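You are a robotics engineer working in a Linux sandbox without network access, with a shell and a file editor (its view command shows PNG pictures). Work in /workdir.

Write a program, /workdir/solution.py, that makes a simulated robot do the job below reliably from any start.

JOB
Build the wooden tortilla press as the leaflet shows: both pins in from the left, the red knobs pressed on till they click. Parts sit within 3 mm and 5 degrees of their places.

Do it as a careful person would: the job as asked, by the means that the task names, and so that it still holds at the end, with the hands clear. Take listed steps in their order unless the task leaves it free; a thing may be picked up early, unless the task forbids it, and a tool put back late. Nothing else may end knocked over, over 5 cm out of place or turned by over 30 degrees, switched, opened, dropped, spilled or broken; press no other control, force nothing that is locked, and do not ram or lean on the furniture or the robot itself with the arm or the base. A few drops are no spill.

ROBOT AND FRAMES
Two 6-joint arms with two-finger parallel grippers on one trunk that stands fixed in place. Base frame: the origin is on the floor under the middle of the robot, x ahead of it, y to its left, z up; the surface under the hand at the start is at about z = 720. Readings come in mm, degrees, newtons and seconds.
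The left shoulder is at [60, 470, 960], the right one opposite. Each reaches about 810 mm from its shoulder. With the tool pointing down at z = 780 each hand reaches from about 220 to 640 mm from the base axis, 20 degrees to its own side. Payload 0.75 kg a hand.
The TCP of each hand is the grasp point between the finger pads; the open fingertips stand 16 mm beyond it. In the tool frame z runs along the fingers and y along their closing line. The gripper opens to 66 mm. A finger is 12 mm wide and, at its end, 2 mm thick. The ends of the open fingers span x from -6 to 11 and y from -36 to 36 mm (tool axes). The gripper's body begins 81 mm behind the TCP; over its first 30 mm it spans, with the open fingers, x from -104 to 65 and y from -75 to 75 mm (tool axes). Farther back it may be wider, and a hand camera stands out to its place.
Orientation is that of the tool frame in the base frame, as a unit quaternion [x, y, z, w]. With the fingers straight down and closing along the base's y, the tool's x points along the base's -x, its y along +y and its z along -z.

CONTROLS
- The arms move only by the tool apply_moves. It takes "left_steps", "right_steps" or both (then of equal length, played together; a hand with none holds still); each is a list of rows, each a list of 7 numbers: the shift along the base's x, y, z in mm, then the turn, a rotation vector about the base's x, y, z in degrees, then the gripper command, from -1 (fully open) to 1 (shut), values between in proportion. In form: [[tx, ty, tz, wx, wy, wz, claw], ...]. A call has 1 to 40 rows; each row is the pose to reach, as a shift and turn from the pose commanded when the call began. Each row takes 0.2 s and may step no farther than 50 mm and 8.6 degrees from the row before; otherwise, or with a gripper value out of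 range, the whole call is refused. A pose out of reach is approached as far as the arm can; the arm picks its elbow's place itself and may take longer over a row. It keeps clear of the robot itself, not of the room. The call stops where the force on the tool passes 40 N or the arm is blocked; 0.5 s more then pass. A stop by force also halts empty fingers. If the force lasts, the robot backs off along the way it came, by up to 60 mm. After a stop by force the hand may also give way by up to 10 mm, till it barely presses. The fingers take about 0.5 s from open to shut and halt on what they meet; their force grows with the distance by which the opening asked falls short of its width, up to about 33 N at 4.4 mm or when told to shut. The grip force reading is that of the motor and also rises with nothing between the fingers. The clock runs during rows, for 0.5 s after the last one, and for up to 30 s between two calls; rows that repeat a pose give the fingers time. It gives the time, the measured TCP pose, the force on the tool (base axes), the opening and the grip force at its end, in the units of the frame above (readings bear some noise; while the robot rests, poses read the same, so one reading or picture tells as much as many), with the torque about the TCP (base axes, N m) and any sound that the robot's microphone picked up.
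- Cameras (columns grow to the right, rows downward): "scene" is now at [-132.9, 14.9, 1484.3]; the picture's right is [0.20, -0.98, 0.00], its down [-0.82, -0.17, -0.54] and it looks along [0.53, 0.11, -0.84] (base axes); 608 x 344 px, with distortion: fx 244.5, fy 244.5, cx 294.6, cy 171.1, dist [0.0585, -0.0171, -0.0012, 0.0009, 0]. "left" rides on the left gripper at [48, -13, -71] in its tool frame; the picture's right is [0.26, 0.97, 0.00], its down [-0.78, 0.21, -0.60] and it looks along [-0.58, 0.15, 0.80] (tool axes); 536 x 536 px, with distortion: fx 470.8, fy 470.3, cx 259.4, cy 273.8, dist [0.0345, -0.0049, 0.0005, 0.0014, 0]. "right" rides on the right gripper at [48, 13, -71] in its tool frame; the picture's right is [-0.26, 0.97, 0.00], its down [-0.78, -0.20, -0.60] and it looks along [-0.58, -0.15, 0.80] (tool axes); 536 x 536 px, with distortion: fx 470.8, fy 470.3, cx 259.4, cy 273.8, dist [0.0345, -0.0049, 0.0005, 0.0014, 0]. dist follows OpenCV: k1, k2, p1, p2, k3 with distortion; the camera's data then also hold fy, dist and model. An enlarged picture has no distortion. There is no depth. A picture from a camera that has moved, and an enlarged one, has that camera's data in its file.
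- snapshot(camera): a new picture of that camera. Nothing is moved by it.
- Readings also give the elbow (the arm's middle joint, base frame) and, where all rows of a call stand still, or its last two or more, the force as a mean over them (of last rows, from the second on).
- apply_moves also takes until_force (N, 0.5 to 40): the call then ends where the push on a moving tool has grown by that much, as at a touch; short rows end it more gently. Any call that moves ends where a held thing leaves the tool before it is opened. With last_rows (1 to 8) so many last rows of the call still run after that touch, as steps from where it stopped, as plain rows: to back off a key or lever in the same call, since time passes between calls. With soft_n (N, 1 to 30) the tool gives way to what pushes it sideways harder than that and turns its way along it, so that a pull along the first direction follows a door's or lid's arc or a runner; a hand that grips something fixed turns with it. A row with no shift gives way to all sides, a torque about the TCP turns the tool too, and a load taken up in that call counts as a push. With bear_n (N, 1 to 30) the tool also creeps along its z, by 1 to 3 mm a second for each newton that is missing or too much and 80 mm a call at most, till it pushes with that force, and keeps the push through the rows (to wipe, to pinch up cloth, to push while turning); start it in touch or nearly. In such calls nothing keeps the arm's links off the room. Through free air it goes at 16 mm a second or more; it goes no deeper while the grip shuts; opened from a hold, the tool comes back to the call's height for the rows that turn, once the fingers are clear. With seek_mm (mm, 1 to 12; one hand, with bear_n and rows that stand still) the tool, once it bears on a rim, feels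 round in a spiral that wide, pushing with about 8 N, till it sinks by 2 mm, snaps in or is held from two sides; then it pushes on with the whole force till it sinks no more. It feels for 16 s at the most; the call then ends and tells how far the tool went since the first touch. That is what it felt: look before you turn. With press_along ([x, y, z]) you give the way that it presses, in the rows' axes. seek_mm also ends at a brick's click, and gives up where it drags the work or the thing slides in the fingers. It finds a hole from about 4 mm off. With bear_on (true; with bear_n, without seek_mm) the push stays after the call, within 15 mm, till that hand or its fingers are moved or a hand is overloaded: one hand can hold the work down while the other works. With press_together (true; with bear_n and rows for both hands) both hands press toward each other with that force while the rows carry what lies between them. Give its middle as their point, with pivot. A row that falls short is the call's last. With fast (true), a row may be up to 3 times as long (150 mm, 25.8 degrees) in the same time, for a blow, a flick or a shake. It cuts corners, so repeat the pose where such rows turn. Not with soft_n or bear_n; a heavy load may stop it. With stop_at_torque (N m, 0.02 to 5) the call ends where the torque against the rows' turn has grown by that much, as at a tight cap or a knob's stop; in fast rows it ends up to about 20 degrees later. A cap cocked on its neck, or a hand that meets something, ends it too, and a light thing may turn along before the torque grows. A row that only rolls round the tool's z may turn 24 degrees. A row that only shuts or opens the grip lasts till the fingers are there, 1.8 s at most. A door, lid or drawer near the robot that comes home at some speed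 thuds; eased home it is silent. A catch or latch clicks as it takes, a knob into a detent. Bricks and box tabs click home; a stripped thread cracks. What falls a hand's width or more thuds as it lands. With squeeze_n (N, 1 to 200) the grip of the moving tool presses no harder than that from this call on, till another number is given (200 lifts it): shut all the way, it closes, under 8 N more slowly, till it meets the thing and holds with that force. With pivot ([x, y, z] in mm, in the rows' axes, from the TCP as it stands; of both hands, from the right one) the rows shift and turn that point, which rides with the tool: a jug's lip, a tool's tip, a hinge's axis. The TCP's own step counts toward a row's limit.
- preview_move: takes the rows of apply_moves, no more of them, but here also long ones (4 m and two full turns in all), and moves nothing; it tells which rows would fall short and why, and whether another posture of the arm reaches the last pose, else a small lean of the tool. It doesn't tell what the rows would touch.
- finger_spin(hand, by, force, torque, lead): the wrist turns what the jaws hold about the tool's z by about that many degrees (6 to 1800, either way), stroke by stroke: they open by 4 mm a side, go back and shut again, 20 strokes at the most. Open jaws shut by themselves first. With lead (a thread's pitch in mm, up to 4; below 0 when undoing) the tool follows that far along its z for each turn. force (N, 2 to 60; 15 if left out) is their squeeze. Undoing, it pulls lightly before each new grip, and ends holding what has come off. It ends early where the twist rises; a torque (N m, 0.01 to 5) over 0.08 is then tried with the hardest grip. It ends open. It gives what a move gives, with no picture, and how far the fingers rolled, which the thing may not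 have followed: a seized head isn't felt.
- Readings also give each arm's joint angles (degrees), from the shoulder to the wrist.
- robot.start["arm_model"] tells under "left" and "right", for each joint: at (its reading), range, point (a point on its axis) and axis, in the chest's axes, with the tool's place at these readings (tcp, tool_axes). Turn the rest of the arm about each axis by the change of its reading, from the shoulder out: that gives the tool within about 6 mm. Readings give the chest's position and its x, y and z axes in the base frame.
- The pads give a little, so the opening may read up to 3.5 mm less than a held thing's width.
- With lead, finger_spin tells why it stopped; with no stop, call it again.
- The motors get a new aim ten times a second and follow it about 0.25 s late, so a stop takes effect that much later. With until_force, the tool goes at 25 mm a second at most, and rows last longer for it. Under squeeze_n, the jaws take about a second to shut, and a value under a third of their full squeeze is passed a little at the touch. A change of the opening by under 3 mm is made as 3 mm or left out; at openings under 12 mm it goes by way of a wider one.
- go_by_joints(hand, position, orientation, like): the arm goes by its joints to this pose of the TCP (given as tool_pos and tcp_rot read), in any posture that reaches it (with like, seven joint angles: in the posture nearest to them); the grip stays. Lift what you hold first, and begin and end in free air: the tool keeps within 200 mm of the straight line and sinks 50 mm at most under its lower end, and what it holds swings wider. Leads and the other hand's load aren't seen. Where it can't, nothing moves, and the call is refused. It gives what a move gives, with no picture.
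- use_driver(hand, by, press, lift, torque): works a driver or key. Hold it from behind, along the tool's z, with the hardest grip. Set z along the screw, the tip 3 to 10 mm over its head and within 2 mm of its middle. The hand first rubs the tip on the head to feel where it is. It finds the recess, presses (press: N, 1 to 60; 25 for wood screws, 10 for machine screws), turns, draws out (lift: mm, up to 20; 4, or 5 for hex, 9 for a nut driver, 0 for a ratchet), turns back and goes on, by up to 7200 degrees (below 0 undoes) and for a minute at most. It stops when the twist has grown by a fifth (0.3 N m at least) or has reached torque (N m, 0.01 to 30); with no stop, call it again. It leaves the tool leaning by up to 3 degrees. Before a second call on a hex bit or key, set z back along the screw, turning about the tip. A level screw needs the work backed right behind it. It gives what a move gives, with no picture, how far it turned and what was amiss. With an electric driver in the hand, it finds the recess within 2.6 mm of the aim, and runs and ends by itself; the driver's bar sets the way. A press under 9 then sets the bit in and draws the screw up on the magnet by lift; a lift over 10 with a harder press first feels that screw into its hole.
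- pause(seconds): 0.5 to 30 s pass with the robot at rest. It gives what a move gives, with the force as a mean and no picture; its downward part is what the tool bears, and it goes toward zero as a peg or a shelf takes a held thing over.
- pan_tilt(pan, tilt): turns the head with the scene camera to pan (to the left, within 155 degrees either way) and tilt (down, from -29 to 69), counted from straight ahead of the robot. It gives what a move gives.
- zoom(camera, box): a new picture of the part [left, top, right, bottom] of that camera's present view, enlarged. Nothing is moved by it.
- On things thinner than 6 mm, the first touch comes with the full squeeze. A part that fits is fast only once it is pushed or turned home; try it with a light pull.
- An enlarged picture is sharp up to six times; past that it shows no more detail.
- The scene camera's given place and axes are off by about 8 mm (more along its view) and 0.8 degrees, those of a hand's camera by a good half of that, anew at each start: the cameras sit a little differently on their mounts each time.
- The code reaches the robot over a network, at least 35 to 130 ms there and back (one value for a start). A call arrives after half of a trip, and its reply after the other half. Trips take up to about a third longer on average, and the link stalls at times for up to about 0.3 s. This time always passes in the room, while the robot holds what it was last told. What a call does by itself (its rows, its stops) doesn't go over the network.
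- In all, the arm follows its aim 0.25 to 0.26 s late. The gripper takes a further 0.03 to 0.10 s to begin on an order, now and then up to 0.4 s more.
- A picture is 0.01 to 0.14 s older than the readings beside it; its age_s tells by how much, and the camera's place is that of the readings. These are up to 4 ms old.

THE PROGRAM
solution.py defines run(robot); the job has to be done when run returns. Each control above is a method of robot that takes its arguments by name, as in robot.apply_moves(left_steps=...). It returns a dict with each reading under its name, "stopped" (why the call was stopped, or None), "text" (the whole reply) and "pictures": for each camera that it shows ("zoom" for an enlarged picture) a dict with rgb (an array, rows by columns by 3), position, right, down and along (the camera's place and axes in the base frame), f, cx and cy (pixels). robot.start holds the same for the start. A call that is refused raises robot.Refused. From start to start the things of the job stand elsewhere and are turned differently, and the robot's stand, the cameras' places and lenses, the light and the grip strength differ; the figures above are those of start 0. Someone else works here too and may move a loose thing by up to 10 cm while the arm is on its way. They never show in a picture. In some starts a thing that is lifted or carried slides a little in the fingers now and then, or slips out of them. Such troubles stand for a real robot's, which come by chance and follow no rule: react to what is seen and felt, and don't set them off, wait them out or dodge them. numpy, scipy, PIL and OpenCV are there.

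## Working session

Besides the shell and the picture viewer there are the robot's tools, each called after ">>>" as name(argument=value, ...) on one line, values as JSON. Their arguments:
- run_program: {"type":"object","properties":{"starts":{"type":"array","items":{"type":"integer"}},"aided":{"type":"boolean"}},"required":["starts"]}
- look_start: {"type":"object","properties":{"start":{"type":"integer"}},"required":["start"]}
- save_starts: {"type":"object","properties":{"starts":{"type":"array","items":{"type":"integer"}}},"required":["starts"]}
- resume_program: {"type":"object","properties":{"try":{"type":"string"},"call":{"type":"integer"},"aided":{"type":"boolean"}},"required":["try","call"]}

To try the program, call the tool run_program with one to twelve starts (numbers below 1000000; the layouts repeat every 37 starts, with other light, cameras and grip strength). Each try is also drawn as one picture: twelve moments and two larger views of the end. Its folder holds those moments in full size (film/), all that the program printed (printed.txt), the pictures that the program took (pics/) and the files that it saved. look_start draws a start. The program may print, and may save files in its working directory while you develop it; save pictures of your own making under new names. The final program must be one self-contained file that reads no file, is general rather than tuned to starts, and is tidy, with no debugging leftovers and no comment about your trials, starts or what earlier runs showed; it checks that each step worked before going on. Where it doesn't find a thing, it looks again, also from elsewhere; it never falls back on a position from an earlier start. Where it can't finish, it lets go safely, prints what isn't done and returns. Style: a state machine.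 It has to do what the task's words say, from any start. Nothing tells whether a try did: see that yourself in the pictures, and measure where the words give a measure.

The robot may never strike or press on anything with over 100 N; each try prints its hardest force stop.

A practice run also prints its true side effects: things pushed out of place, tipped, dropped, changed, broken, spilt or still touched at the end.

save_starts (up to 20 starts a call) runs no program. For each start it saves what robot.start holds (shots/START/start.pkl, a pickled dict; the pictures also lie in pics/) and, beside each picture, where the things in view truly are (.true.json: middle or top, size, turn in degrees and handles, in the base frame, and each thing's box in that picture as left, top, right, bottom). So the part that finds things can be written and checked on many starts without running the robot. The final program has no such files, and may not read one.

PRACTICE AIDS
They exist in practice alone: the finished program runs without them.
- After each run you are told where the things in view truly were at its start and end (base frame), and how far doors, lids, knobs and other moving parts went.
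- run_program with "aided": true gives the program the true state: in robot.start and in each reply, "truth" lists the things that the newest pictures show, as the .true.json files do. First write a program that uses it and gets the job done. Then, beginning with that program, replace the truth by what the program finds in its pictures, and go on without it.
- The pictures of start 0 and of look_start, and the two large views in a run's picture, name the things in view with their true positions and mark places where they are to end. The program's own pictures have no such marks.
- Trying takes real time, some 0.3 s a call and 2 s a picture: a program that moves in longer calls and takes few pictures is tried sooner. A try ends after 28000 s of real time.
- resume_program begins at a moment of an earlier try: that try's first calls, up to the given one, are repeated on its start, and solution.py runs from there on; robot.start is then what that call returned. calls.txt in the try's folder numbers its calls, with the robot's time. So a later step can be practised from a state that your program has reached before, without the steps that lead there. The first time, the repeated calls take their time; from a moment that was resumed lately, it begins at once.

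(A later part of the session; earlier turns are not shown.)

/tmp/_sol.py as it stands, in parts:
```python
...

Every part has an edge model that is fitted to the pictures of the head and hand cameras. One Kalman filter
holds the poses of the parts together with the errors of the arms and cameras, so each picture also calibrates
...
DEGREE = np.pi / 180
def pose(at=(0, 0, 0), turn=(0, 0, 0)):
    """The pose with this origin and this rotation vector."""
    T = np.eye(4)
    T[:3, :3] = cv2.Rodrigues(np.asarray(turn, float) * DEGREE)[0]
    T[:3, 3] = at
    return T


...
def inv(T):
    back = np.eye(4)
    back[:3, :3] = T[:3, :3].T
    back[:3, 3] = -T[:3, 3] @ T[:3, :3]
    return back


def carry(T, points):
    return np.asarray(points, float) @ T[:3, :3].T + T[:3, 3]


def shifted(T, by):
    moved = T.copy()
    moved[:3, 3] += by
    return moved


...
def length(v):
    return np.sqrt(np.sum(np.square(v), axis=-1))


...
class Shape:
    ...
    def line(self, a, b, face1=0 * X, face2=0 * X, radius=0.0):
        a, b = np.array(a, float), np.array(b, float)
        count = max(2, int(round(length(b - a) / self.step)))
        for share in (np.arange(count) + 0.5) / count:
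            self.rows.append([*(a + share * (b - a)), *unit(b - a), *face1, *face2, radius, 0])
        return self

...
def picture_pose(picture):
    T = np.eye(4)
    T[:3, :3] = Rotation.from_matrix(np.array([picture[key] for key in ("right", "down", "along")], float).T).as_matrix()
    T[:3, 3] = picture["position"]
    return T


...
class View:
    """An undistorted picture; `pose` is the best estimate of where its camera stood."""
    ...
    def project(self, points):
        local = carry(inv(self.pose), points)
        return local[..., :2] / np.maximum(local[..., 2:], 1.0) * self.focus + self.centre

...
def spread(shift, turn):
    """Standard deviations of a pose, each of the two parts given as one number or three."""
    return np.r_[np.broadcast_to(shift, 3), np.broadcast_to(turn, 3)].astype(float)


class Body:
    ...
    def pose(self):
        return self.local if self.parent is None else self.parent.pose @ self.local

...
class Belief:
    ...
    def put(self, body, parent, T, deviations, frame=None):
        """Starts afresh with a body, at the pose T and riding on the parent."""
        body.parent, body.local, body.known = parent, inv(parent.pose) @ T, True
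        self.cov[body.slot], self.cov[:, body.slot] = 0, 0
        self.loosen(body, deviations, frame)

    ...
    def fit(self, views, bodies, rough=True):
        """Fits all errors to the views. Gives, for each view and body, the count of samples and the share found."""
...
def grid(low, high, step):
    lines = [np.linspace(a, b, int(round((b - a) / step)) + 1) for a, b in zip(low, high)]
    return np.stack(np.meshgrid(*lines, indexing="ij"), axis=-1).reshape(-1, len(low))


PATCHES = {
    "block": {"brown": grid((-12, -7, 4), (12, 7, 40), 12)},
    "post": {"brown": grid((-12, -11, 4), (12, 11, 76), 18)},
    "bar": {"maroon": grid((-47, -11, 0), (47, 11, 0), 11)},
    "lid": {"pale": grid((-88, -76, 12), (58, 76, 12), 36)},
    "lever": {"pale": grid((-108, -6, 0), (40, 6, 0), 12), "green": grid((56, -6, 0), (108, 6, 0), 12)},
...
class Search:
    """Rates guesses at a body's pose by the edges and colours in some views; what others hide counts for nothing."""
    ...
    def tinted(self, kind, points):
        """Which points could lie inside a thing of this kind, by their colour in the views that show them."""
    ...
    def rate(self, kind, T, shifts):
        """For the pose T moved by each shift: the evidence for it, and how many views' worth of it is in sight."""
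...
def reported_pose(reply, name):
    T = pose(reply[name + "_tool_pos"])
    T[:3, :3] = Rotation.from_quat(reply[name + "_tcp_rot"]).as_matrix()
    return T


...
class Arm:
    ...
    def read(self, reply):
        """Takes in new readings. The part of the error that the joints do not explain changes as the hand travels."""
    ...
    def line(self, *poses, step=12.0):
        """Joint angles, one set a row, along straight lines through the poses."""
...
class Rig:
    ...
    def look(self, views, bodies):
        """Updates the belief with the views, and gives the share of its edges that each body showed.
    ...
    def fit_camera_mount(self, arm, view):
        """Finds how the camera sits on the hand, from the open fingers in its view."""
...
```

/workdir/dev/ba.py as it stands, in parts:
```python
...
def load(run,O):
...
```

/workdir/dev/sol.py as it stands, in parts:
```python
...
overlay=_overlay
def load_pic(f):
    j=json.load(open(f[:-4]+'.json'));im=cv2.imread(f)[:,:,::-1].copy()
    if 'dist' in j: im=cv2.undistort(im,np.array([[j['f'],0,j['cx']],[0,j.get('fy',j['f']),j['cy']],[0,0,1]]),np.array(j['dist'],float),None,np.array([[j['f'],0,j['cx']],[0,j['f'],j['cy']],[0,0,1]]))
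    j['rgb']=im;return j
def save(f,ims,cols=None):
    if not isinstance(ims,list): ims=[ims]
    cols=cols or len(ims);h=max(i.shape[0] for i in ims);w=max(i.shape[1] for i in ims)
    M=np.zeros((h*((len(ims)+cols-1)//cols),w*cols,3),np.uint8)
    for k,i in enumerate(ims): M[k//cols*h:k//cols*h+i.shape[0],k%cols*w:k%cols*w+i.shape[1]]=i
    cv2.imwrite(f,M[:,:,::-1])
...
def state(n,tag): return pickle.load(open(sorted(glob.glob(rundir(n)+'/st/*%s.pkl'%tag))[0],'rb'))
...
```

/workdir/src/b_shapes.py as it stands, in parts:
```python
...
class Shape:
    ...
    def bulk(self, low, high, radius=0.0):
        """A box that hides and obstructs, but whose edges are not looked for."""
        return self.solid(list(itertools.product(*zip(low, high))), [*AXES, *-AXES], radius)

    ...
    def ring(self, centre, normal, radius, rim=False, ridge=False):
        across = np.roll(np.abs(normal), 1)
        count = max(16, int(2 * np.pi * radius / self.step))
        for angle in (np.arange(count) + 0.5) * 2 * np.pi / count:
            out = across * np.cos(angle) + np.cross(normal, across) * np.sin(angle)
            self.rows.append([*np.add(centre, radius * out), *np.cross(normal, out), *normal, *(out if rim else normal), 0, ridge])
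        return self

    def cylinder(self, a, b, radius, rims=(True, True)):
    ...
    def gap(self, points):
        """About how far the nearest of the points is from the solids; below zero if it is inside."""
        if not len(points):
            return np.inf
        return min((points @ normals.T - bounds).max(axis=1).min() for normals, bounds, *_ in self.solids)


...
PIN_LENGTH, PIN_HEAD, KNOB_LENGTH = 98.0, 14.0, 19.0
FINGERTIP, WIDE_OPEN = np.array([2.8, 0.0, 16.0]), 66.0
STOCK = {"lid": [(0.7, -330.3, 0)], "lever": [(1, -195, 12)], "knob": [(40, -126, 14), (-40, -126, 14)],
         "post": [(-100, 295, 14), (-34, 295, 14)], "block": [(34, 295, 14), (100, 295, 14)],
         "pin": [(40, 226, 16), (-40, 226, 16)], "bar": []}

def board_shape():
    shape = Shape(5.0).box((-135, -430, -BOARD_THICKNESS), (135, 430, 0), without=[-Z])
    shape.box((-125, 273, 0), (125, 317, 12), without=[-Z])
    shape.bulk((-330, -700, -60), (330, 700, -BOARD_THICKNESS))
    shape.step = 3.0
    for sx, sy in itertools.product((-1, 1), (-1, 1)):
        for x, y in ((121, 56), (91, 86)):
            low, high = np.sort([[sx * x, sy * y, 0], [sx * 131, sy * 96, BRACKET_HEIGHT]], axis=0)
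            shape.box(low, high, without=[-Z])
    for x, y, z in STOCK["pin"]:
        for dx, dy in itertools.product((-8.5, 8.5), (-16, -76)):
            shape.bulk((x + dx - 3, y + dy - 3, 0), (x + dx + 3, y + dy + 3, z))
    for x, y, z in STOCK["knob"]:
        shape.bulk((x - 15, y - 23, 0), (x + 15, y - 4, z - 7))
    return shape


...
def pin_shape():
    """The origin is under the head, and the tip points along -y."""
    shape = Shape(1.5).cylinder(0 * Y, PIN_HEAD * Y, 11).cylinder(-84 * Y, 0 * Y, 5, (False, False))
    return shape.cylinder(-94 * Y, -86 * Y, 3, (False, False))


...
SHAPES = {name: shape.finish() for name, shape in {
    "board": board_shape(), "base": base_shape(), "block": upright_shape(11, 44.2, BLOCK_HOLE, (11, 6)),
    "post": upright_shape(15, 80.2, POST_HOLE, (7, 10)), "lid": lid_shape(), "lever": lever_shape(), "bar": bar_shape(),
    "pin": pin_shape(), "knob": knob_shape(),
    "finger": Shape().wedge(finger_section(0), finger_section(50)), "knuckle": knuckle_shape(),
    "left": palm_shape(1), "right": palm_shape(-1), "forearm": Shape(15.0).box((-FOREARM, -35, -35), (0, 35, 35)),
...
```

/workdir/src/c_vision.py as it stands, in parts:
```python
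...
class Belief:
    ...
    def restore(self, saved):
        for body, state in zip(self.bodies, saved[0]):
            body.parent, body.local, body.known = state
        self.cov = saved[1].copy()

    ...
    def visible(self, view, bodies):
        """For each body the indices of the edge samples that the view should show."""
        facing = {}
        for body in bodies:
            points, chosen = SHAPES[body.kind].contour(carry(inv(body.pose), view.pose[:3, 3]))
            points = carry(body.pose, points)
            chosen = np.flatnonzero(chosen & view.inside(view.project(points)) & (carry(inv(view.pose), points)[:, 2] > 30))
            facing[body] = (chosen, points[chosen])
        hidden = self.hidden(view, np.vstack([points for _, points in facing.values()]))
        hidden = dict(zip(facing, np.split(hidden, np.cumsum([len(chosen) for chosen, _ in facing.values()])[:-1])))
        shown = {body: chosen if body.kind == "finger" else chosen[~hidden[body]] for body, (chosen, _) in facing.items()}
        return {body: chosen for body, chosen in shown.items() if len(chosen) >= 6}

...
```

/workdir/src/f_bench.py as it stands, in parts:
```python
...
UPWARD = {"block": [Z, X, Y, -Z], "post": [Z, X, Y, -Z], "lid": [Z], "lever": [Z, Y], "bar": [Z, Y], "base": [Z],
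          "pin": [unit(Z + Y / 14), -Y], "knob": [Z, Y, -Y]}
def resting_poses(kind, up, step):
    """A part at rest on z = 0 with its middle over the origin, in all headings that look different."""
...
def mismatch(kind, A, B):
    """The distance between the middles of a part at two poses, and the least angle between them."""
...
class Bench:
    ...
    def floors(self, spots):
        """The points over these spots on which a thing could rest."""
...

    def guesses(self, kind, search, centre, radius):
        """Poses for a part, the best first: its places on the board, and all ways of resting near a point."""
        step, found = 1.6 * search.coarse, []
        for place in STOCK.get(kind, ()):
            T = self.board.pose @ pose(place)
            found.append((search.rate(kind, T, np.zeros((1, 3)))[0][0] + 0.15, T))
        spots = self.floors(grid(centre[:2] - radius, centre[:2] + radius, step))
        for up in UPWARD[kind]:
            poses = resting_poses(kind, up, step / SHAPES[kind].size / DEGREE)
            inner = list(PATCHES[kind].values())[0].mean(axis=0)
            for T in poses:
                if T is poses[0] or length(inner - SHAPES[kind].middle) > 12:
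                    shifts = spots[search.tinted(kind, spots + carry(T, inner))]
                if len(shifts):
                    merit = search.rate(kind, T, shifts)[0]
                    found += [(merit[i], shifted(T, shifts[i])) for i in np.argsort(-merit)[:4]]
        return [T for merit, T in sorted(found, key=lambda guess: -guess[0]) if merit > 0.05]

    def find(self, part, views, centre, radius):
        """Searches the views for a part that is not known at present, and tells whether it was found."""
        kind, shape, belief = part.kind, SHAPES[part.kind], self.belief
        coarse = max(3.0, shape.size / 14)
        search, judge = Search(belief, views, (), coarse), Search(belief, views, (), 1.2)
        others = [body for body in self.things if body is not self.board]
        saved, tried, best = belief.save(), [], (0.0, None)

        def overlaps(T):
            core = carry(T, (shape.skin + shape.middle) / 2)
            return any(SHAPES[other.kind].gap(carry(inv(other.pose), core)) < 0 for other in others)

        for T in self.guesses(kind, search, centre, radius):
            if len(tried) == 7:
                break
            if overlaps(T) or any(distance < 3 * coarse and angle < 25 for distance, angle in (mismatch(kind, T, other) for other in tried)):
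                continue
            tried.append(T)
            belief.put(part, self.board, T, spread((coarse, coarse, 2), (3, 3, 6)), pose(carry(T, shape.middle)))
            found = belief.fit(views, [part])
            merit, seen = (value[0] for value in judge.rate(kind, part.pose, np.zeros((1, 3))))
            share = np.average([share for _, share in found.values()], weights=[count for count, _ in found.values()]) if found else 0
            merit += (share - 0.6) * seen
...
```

View /workdir/m.png

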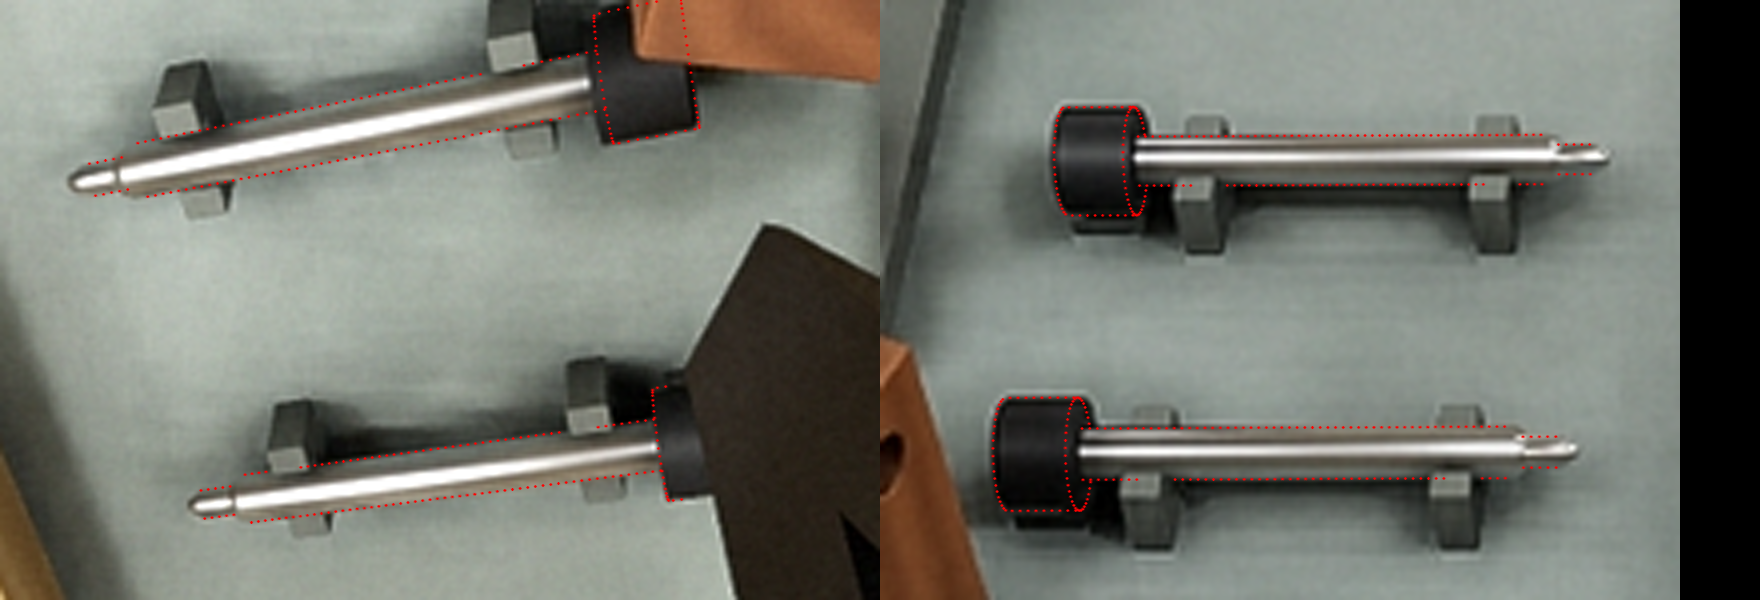

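```bash
cd /workdir/dev; cat > a2.py <<'E'
from sol import *
job,views,truth=state(10,'find0');rig=job.rig;b=rig.belief;arm=rig.right;v=views[2]
st=pickle.load(open('/workdir/shots/1/start.pkl','rb'))
ims=[overlay(b,v,arm.fingers)]
mount=inv(reported_pose(st,'right'))@picture_pose(st['pictures']['right'])
print(arm.camera.local[:3,3],mount[:3,3])
b.put(arm.camera,arm.tool,arm.pose@mount,spread(3.5,.35));v.pose=arm.camera.pose
search,shifts=Search(b,[v],b.bodies,1.5),grid((-13.5,)*3,(13.5,)*3,1.5)
merit=sum(search.rate('finger',f.pose,shifts)[0] for f in arm.fingers)-(length(shifts)/40)**2
for i in np.argsort(-merit)[:5]: print(shifts[i]@arm.pose[:3,:3],merit[i])
print(rig.fit_camera_mount(arm,v),arm.camera.local[:3,3],b.fit([v],arm.fingers,rough=False).values())
ims.append(overlay(b,v,arm.fingers))
save('/workdir/m.png',ims)
E
python3 a2.py; grep mount ../runs/009*/dev.txt
```

```text
[ 45.88  14.79 -66.3 ] [ 48.5   12.47 -71.59]
[ 3.26 -2.47 -5.1 ] 1.1429599082469941
[ 3.15 -2.27 -6.59] 1.1238645339012145
[ 3.36 -2.67 -3.62] 1.120071414709091
[ 2.6  -1.39 -3.4 ] 1.099746680855751
[ 2.5  -1.19 -4.88] 1.0895253753662109
True [ 45.73  14.86 -66.23] dict_values([(62, np.float32(0.9787229)), (52, np.float32(0.9800686))])
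  10    12 mount True [ 49.5 -17.3 -76.3]
  11    12 mount True [ 45.7  14.9 -66.3]
```

View /workdir/m.png

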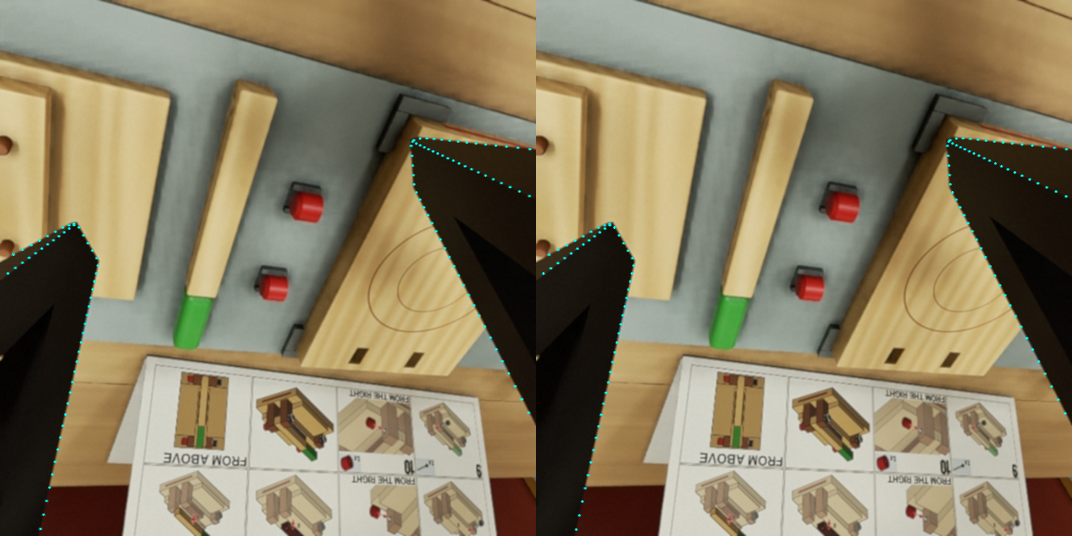

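```bash
cd /workdir; cat > dev/ed.py <<'E'
def sub(f,a,b):
    f='/workdir/src/'+f;s=open(f).read(); assert s.count(a)==1,(f,a,s.count(a)); open(f,'w').write(s.replace(a,b))
def cut(f,a,b,new):
    f='/workdir/src/'+f;s=open(f).read(); assert s.count(a)==1,(f,a,s.count(a)); i=s.index(a); j=s.index(b,i) if b else len(s); open(f,'w').write(s[:i]+new+s[j:])
E
cd dev; python3 - <<'E'
from ed import *
f='b_shapes.py'
sub(f,'''        count = max(16, int(2 * np.pi * radius / self.step))''','''        count = int(2 * np.pi * radius / (self.step if rim or ridge else 1.0))''')
sub(f,'''        shape.bulk((x - 15, y - 23, 0), (x + 15, y - 4, z - 7))''','''        for low, high in (((-14, -21), (-9.5, 2)), ((9.5, -21), (14, 2)), ((-10, -23), (10, -20))):
            shape.bulk((x + low[0], y + low[1], 0), (x + high[0], y + high[1], 8))''')
sub(f,'''.cylinder(-84 * Y, 0 * Y, 5, (False, False))
    return shape.cylinder(-94 * Y, -86 * Y, 3, (False, False))''','''.cylinder(-86 * Y, 0 * Y, 5, (False, False))
    return shape.cylinder(-95 * Y, -88 * Y, 3, (False, False)).bulk((-1.5, -PIN_LENGTH, -1.5), (1.5, -95, 1.5))''')
sub(f,'(40, -126, 14), (-40, -126, 14)','(40, -125.5, 14), (-40, -125.5, 14)')
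sub(f,'''"post": [(-100, 295, 14), (-34, 295, 14)], "block": [(34, 295, 14), (100, 295, 14)],
         "pin": [(40, 226, 16), (-40, 226, 16)], "bar": []}''','''"bar": [], "post": [(-100, 295, 14), (-34, 295, 14)], "block": [(34, 295, 14), (100, 295, 14)],
         "pin": [(40, 226, 16), (-40, 226, 16)]}''')
f='c_vision.py'
sub(f,'''        for body in bodies:
            points, chosen = SHAPES''','''        for body in bodies:
            if body.kind == "finger" and body.parent is not view.camera.parent:
                continue
            points, chosen = SHAPES''')
sub(f,'''        hidden = self.hidden(view, np.vstack([points for''','''        if not facing:
            return {}
        hidden = self.hidden(view, np.vstack([points for''')
f='f_bench.py'
cut(f,'    def guesses(self',None,'''    def guesses(self, kind, search, centre, radius):
        """Poses in which a part could rest near a point, the most likely first."""
        step, found = 1.6 * search.coarse, []
        spots = self.floors(grid(centre[:2] - radius, centre[:2] + radius, step))
        inner = list(PATCHES[kind].values())[0].mean(axis=0)
        for up in UPWARD[kind]:
            poses = resting_poses(kind, up, step / SHAPES[kind].size / DEGREE)
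            for T in poses:
                if T is poses[0] or length(inner - SHAPES[kind].middle) > 12:
                    shifts = spots[search.tinted(kind, spots + carry(T, inner))]
                if len(shifts):
                    merit = search.rate(kind, T, shifts)[0]
                    found += [(merit[i], shifted(T, shifts[i])) for i in np.argsort(-merit)[:4]]
        return [T for merit, T in sorted(found, key=lambda guess: -guess[0]) if merit > 0.05]

    def overlaps(self, body, T):
        shape = SHAPES[body.kind]
        core = carry(T, (shape.skin + shape.middle) / 2)
        return any(SHAPES[other.kind].gap(carry(inv(other.pose), core)) < 0 for other in self.things if other not in (self.board, body))

    def choose(self, body, views, guesses, parent, least):
        """Tries guesses (pose, deviations, their frame) and keeps the best one whose merit for each view is at least `least`."""
        belief, judge = self.belief, Search(self.belief, views, [body], 1.2)
        saved, best = belief.save(), (0.0, None)
        for T, deviations, frame in guesses:
            belief.put(body, parent, T, deviations, frame)
            counts = np.array(list(belief.fit(views, [body]).values())).reshape(-1, 2)
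            merit, seen = (value[0] for value in judge.rate(body.kind, body.pose, np.zeros((1, 3))))
            merit += (counts[:, 0] @ counts[:, 1] / max(counts[:, 0].sum(), 1) - 0.6) * seen
            if merit > max(best[0], least * seen) and seen > 0.3 and not self.overlaps(body, body.pose):
                best = (merit, belief.save())
            belief.restore(saved)
        belief.restore(best[1] or saved)
        for view in views:
            view.pose = view.camera.pose
        return best[1] is not None

    def find_in_stock(self, part, views):
        places = [self.board.pose @ pose(place) for place in STOCK[part.kind]]
        guesses = [(T, spread((0.8, 0.8, 0.3), (0.6, 0.6, 1.5)), T) for T in places if not self.overlaps(part, T)]
        return bool(guesses) and self.choose(part, views, guesses, self.board, 0.6)

    def find(self, part, views, centre, radius):
        """Searches the views for a part that is not known at present, and tells whether it was found."""
        shape = SHAPES[part.kind]
        coarse, tilt, guesses = max(3.0, shape.size / 14), 4 if part.kind == "bar" else 1.5, []
        for T in self.guesses(part.kind, Search(self.belief, views, (), coarse), centre, radius):
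            new = all(distance > 3 * coarse or angle > 25 for distance, angle in (mismatch(part.kind, T, other) for other, _, _ in guesses))
            if new and not self.overlaps(part, T):
                guesses.append((T, spread((coarse, coarse, 0.6 * tilt), (tilt, tilt, 6)), pose(carry(T, shape.middle))))
            if len(guesses) == 7:
                break
        return self.choose(part, views, guesses, self.board, 0.45)
''')
E
cat > fnd.py <<'E'
from sol import *
def truthy(truth,kind,p):
    c=[t for t in truth if kind in t['name'].split()[-1]]
    if not c: return None
    t=min(c,key=lambda t:length(np.array(t['centre'])-p));return (p-t['centre']).round(1),t['yaw'],t['tilt']
_rate=Search.rate;vals=[]
def rate(s,k,T,sh):
    r=_rate(s,k,T,sh)
    if len(sh)==1: vals.append('%.2f/%.1f'%(r[0][0],r[1][0]))
    return r
Search.rate=rate
ims=[]
job,views,bodies,a,k,truth=state(10,'_002');print({b.kind:round(x,2) for b,x in job.rig.look(views,bodies).items()})
for tag in sys.argv[2:]:
    if tag!='find0': job,views,truth=state(sys.argv[1],tag)
    else: truth=state(10,'find0')[2]
    bench=job.bench
    off=bench.board.at-([t for t in truth if 'base' in t['name']][0]['centre']-np.array([0,0,14]))
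    parts=[p for p in sorted(bench.parts,key=lambda p:list(STOCK).index(p.kind)) if (tag=='find0')==(p.kind in('lid','lever','knob'))]
    for stage in (0,1,0):
      for part in parts:
        if part.known: continue
        t=time.time();c=carry(bench.board.pose,np.mean(STOCK[part.kind],axis=0) if part.kind in('lid','lever','knob','pin') else (30,370,0));vals.clear()
        ok=bench.find(part,views,c,60 if part.kind in('lid','lever','knob','pin') else 180) if stage else bench.find_in_stock(part,views)
        print(tag,stage,part.kind,ok,'%.1f s'%(time.time()-t),*((truthy(truth,part.kind,part.middle-off),part.pose[2,:3]) if ok else ()),*vals)
    ims+=[overlay(job.rig.belief,v,bench.things) for v in views]
save('/workdir/m.png',ims,min(3,len(ims)))
E
python3 fnd.py 10 find0 find1 find2
```

```text
{'board': 0.93, 'base': 1.0, 'finger': 0.98}
find0 0 lid True 0.2 s (array([-0.5, -0.3, -0.3]), -90.0, 0) [ 0. -0.  1.] 1.01/1.2
find0 0 lever True 0.2 s (array([-0.2, -0.2,  0. ]), -90.0, 0) [-0.01  0.    1.  ] 1.19/2.0
find0 0 knob True 0.3 s (array([ 0.2, -0.6,  0. ]), -94.0, 89) [ 0. -0.  1.] 1.08/2.0 1.10/2.0
find0 0 knob True 0.2 s (array([ 0.1, -0.7,  0.1]), -93.0, 89) [ 0. -0.  1.] 1.10/2.0
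find1 0 bar False 0.0 s
find1 0 post True 0.4 s (array([ 2.6,  0.1, -0.2]), -90.0, 0) [ 0. -0.  1.] -1.32/2.0 1.18/2.0
find1 0 post False 0.2 s -1.34/2.0
find1 0 block True 0.2 s (array([ 2.7, -0.3, -0.4]), -90.0, 0) [0. 0. 1.] 1.02/1.7 -1.61/2.0
find1 0 block False 0.1 s -1.61/1.9
find1 0 pin True 0.2 s (array([ 1.6, -0.9, -0.1]), -2.0, 90) [-0. -0.  1.] 0.83/2.0 0.75/1.5
find1 0 pin False 0.1 s 0.84/2.0
find1 1 bar True 1.0 s (array([ 3.8,  0. , -0.7]), -104.0, 0) [-0.   -0.01  1.  ] 0.96/1.8 0.97/1.8 0.13/1.9 0.17/1.9 -0.07/1.9
find1 1 post True 4.8 s (array([2.2, 0.4, 0. ]), 70.0, 0) [-0.  0.  1.] 1.37/1.9 1.17/1.9 1.15/1.9 1.00/1.9 1.36/1.9 1.04/1.9 0.99/1.9
find1 1 block True 4.9 s (array([ 2.3, -1.4, -0.3]), -5.0, 0) [-0.   -0.01  1.  ] 1.16/2.0 1.16/2.0 0.69/2.0 0.62/2.0 0.65/2.0 0.66/2.0 0.69/2.0
find1 1 pin True 1.3 s (array([ 10.8,   4. , -11.8]), -2.0, 90) [0.02 0.   1.  ] 0.74/2.0 0.76/2.0 0.62/2.0 0.68/2.0 0.30/1.2 -0.39/1.4 0.82/2.0
find2 0 bar False 0.0 s
find2 0 post True 0.3 s (array([ 2.7,  0.2, -0.4]), -90.0, 0) [ 0. -0.  1.] -1.11/1.5 0.78/1.4
find2 0 post False 0.1 s -1.12/1.5
find2 0 block True 0.2 s (array([ 2.7, -0.2, -0.3]), -90.0, 0) [ 0. -0.  1.] 0.81/1.4 -1.48/2.0
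find2 0 block False 0.1 s -1.49/1.9
find2 0 pin True 0.2 s (array([ 2. , -0.5, -0.3]), -2.0, 90) [ 0. -0.  1.] 0.47/1.0 0.78/1.3
find2 0 pin True 0.1 s (array([ 1.9, -1.2, -0.4]), -2.0, 90) [ 0. -0.  1.] 0.47/1.0
find2 1 bar True 1.0 s (array([ 4.1,  0.2, -0.7]), -104.0, 0) [-0.   -0.01  1.  ] 0.95/2.0 0.19/2.0 0.95/2.0 0.15/2.0 0.95/2.0
find2 1 post True 5.1 s (array([2.1, 0.8, 0. ]), 70.0, 0) [-0. -0.  1.] 0.59/2.0 0.55/2.0 0.66/1.2 0.68/2.0 0.50/1.1 0.62/1.2 0.07/1.9
find2 1 block True 5.1 s (array([ 2.4, -1.2, -0.4]), -5.0, 0) [-0.   -0.02  1.  ] 1.23/2.0 0.68/2.0 0.55/2.0 1.07/2.0 0.79/2.0 0.61/2.0 0.64/2.0
```

```bash
cd /workdir/dev; cat > a2.py <<'E'
from sol import *
ims=[]
for s in (0,6,7,12,16,18):
    p=load_pic(f'/workdir/shots/{s}/pics/000_scene.png');v=View(p,None)
    g=grid((60,-520),(460,520),2).reshape(201,521,2);uv=v.project(np.dstack([g,np.full(g.shape[:2],720)]))
    im=cv2.remap(v.rgb,uv.astype(np.float32),None,cv2.INTER_LINEAR)[::-1,::-1].copy()
    for x in (150,200,250): cv2.line(im,(0,(460-x)//2),(30,(460-x)//2),(255,0,0));cv2.line(im,(250,(460-x)//2),(270,(460-x)//2),(255,0,0))
    cv2.putText(im,str(s),(5,20),0,.6,(0,255,255));ims.append(im)
save('/workdir/m.png',ims,3)
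E
python3 a2.py
```

```text
(no output)
```

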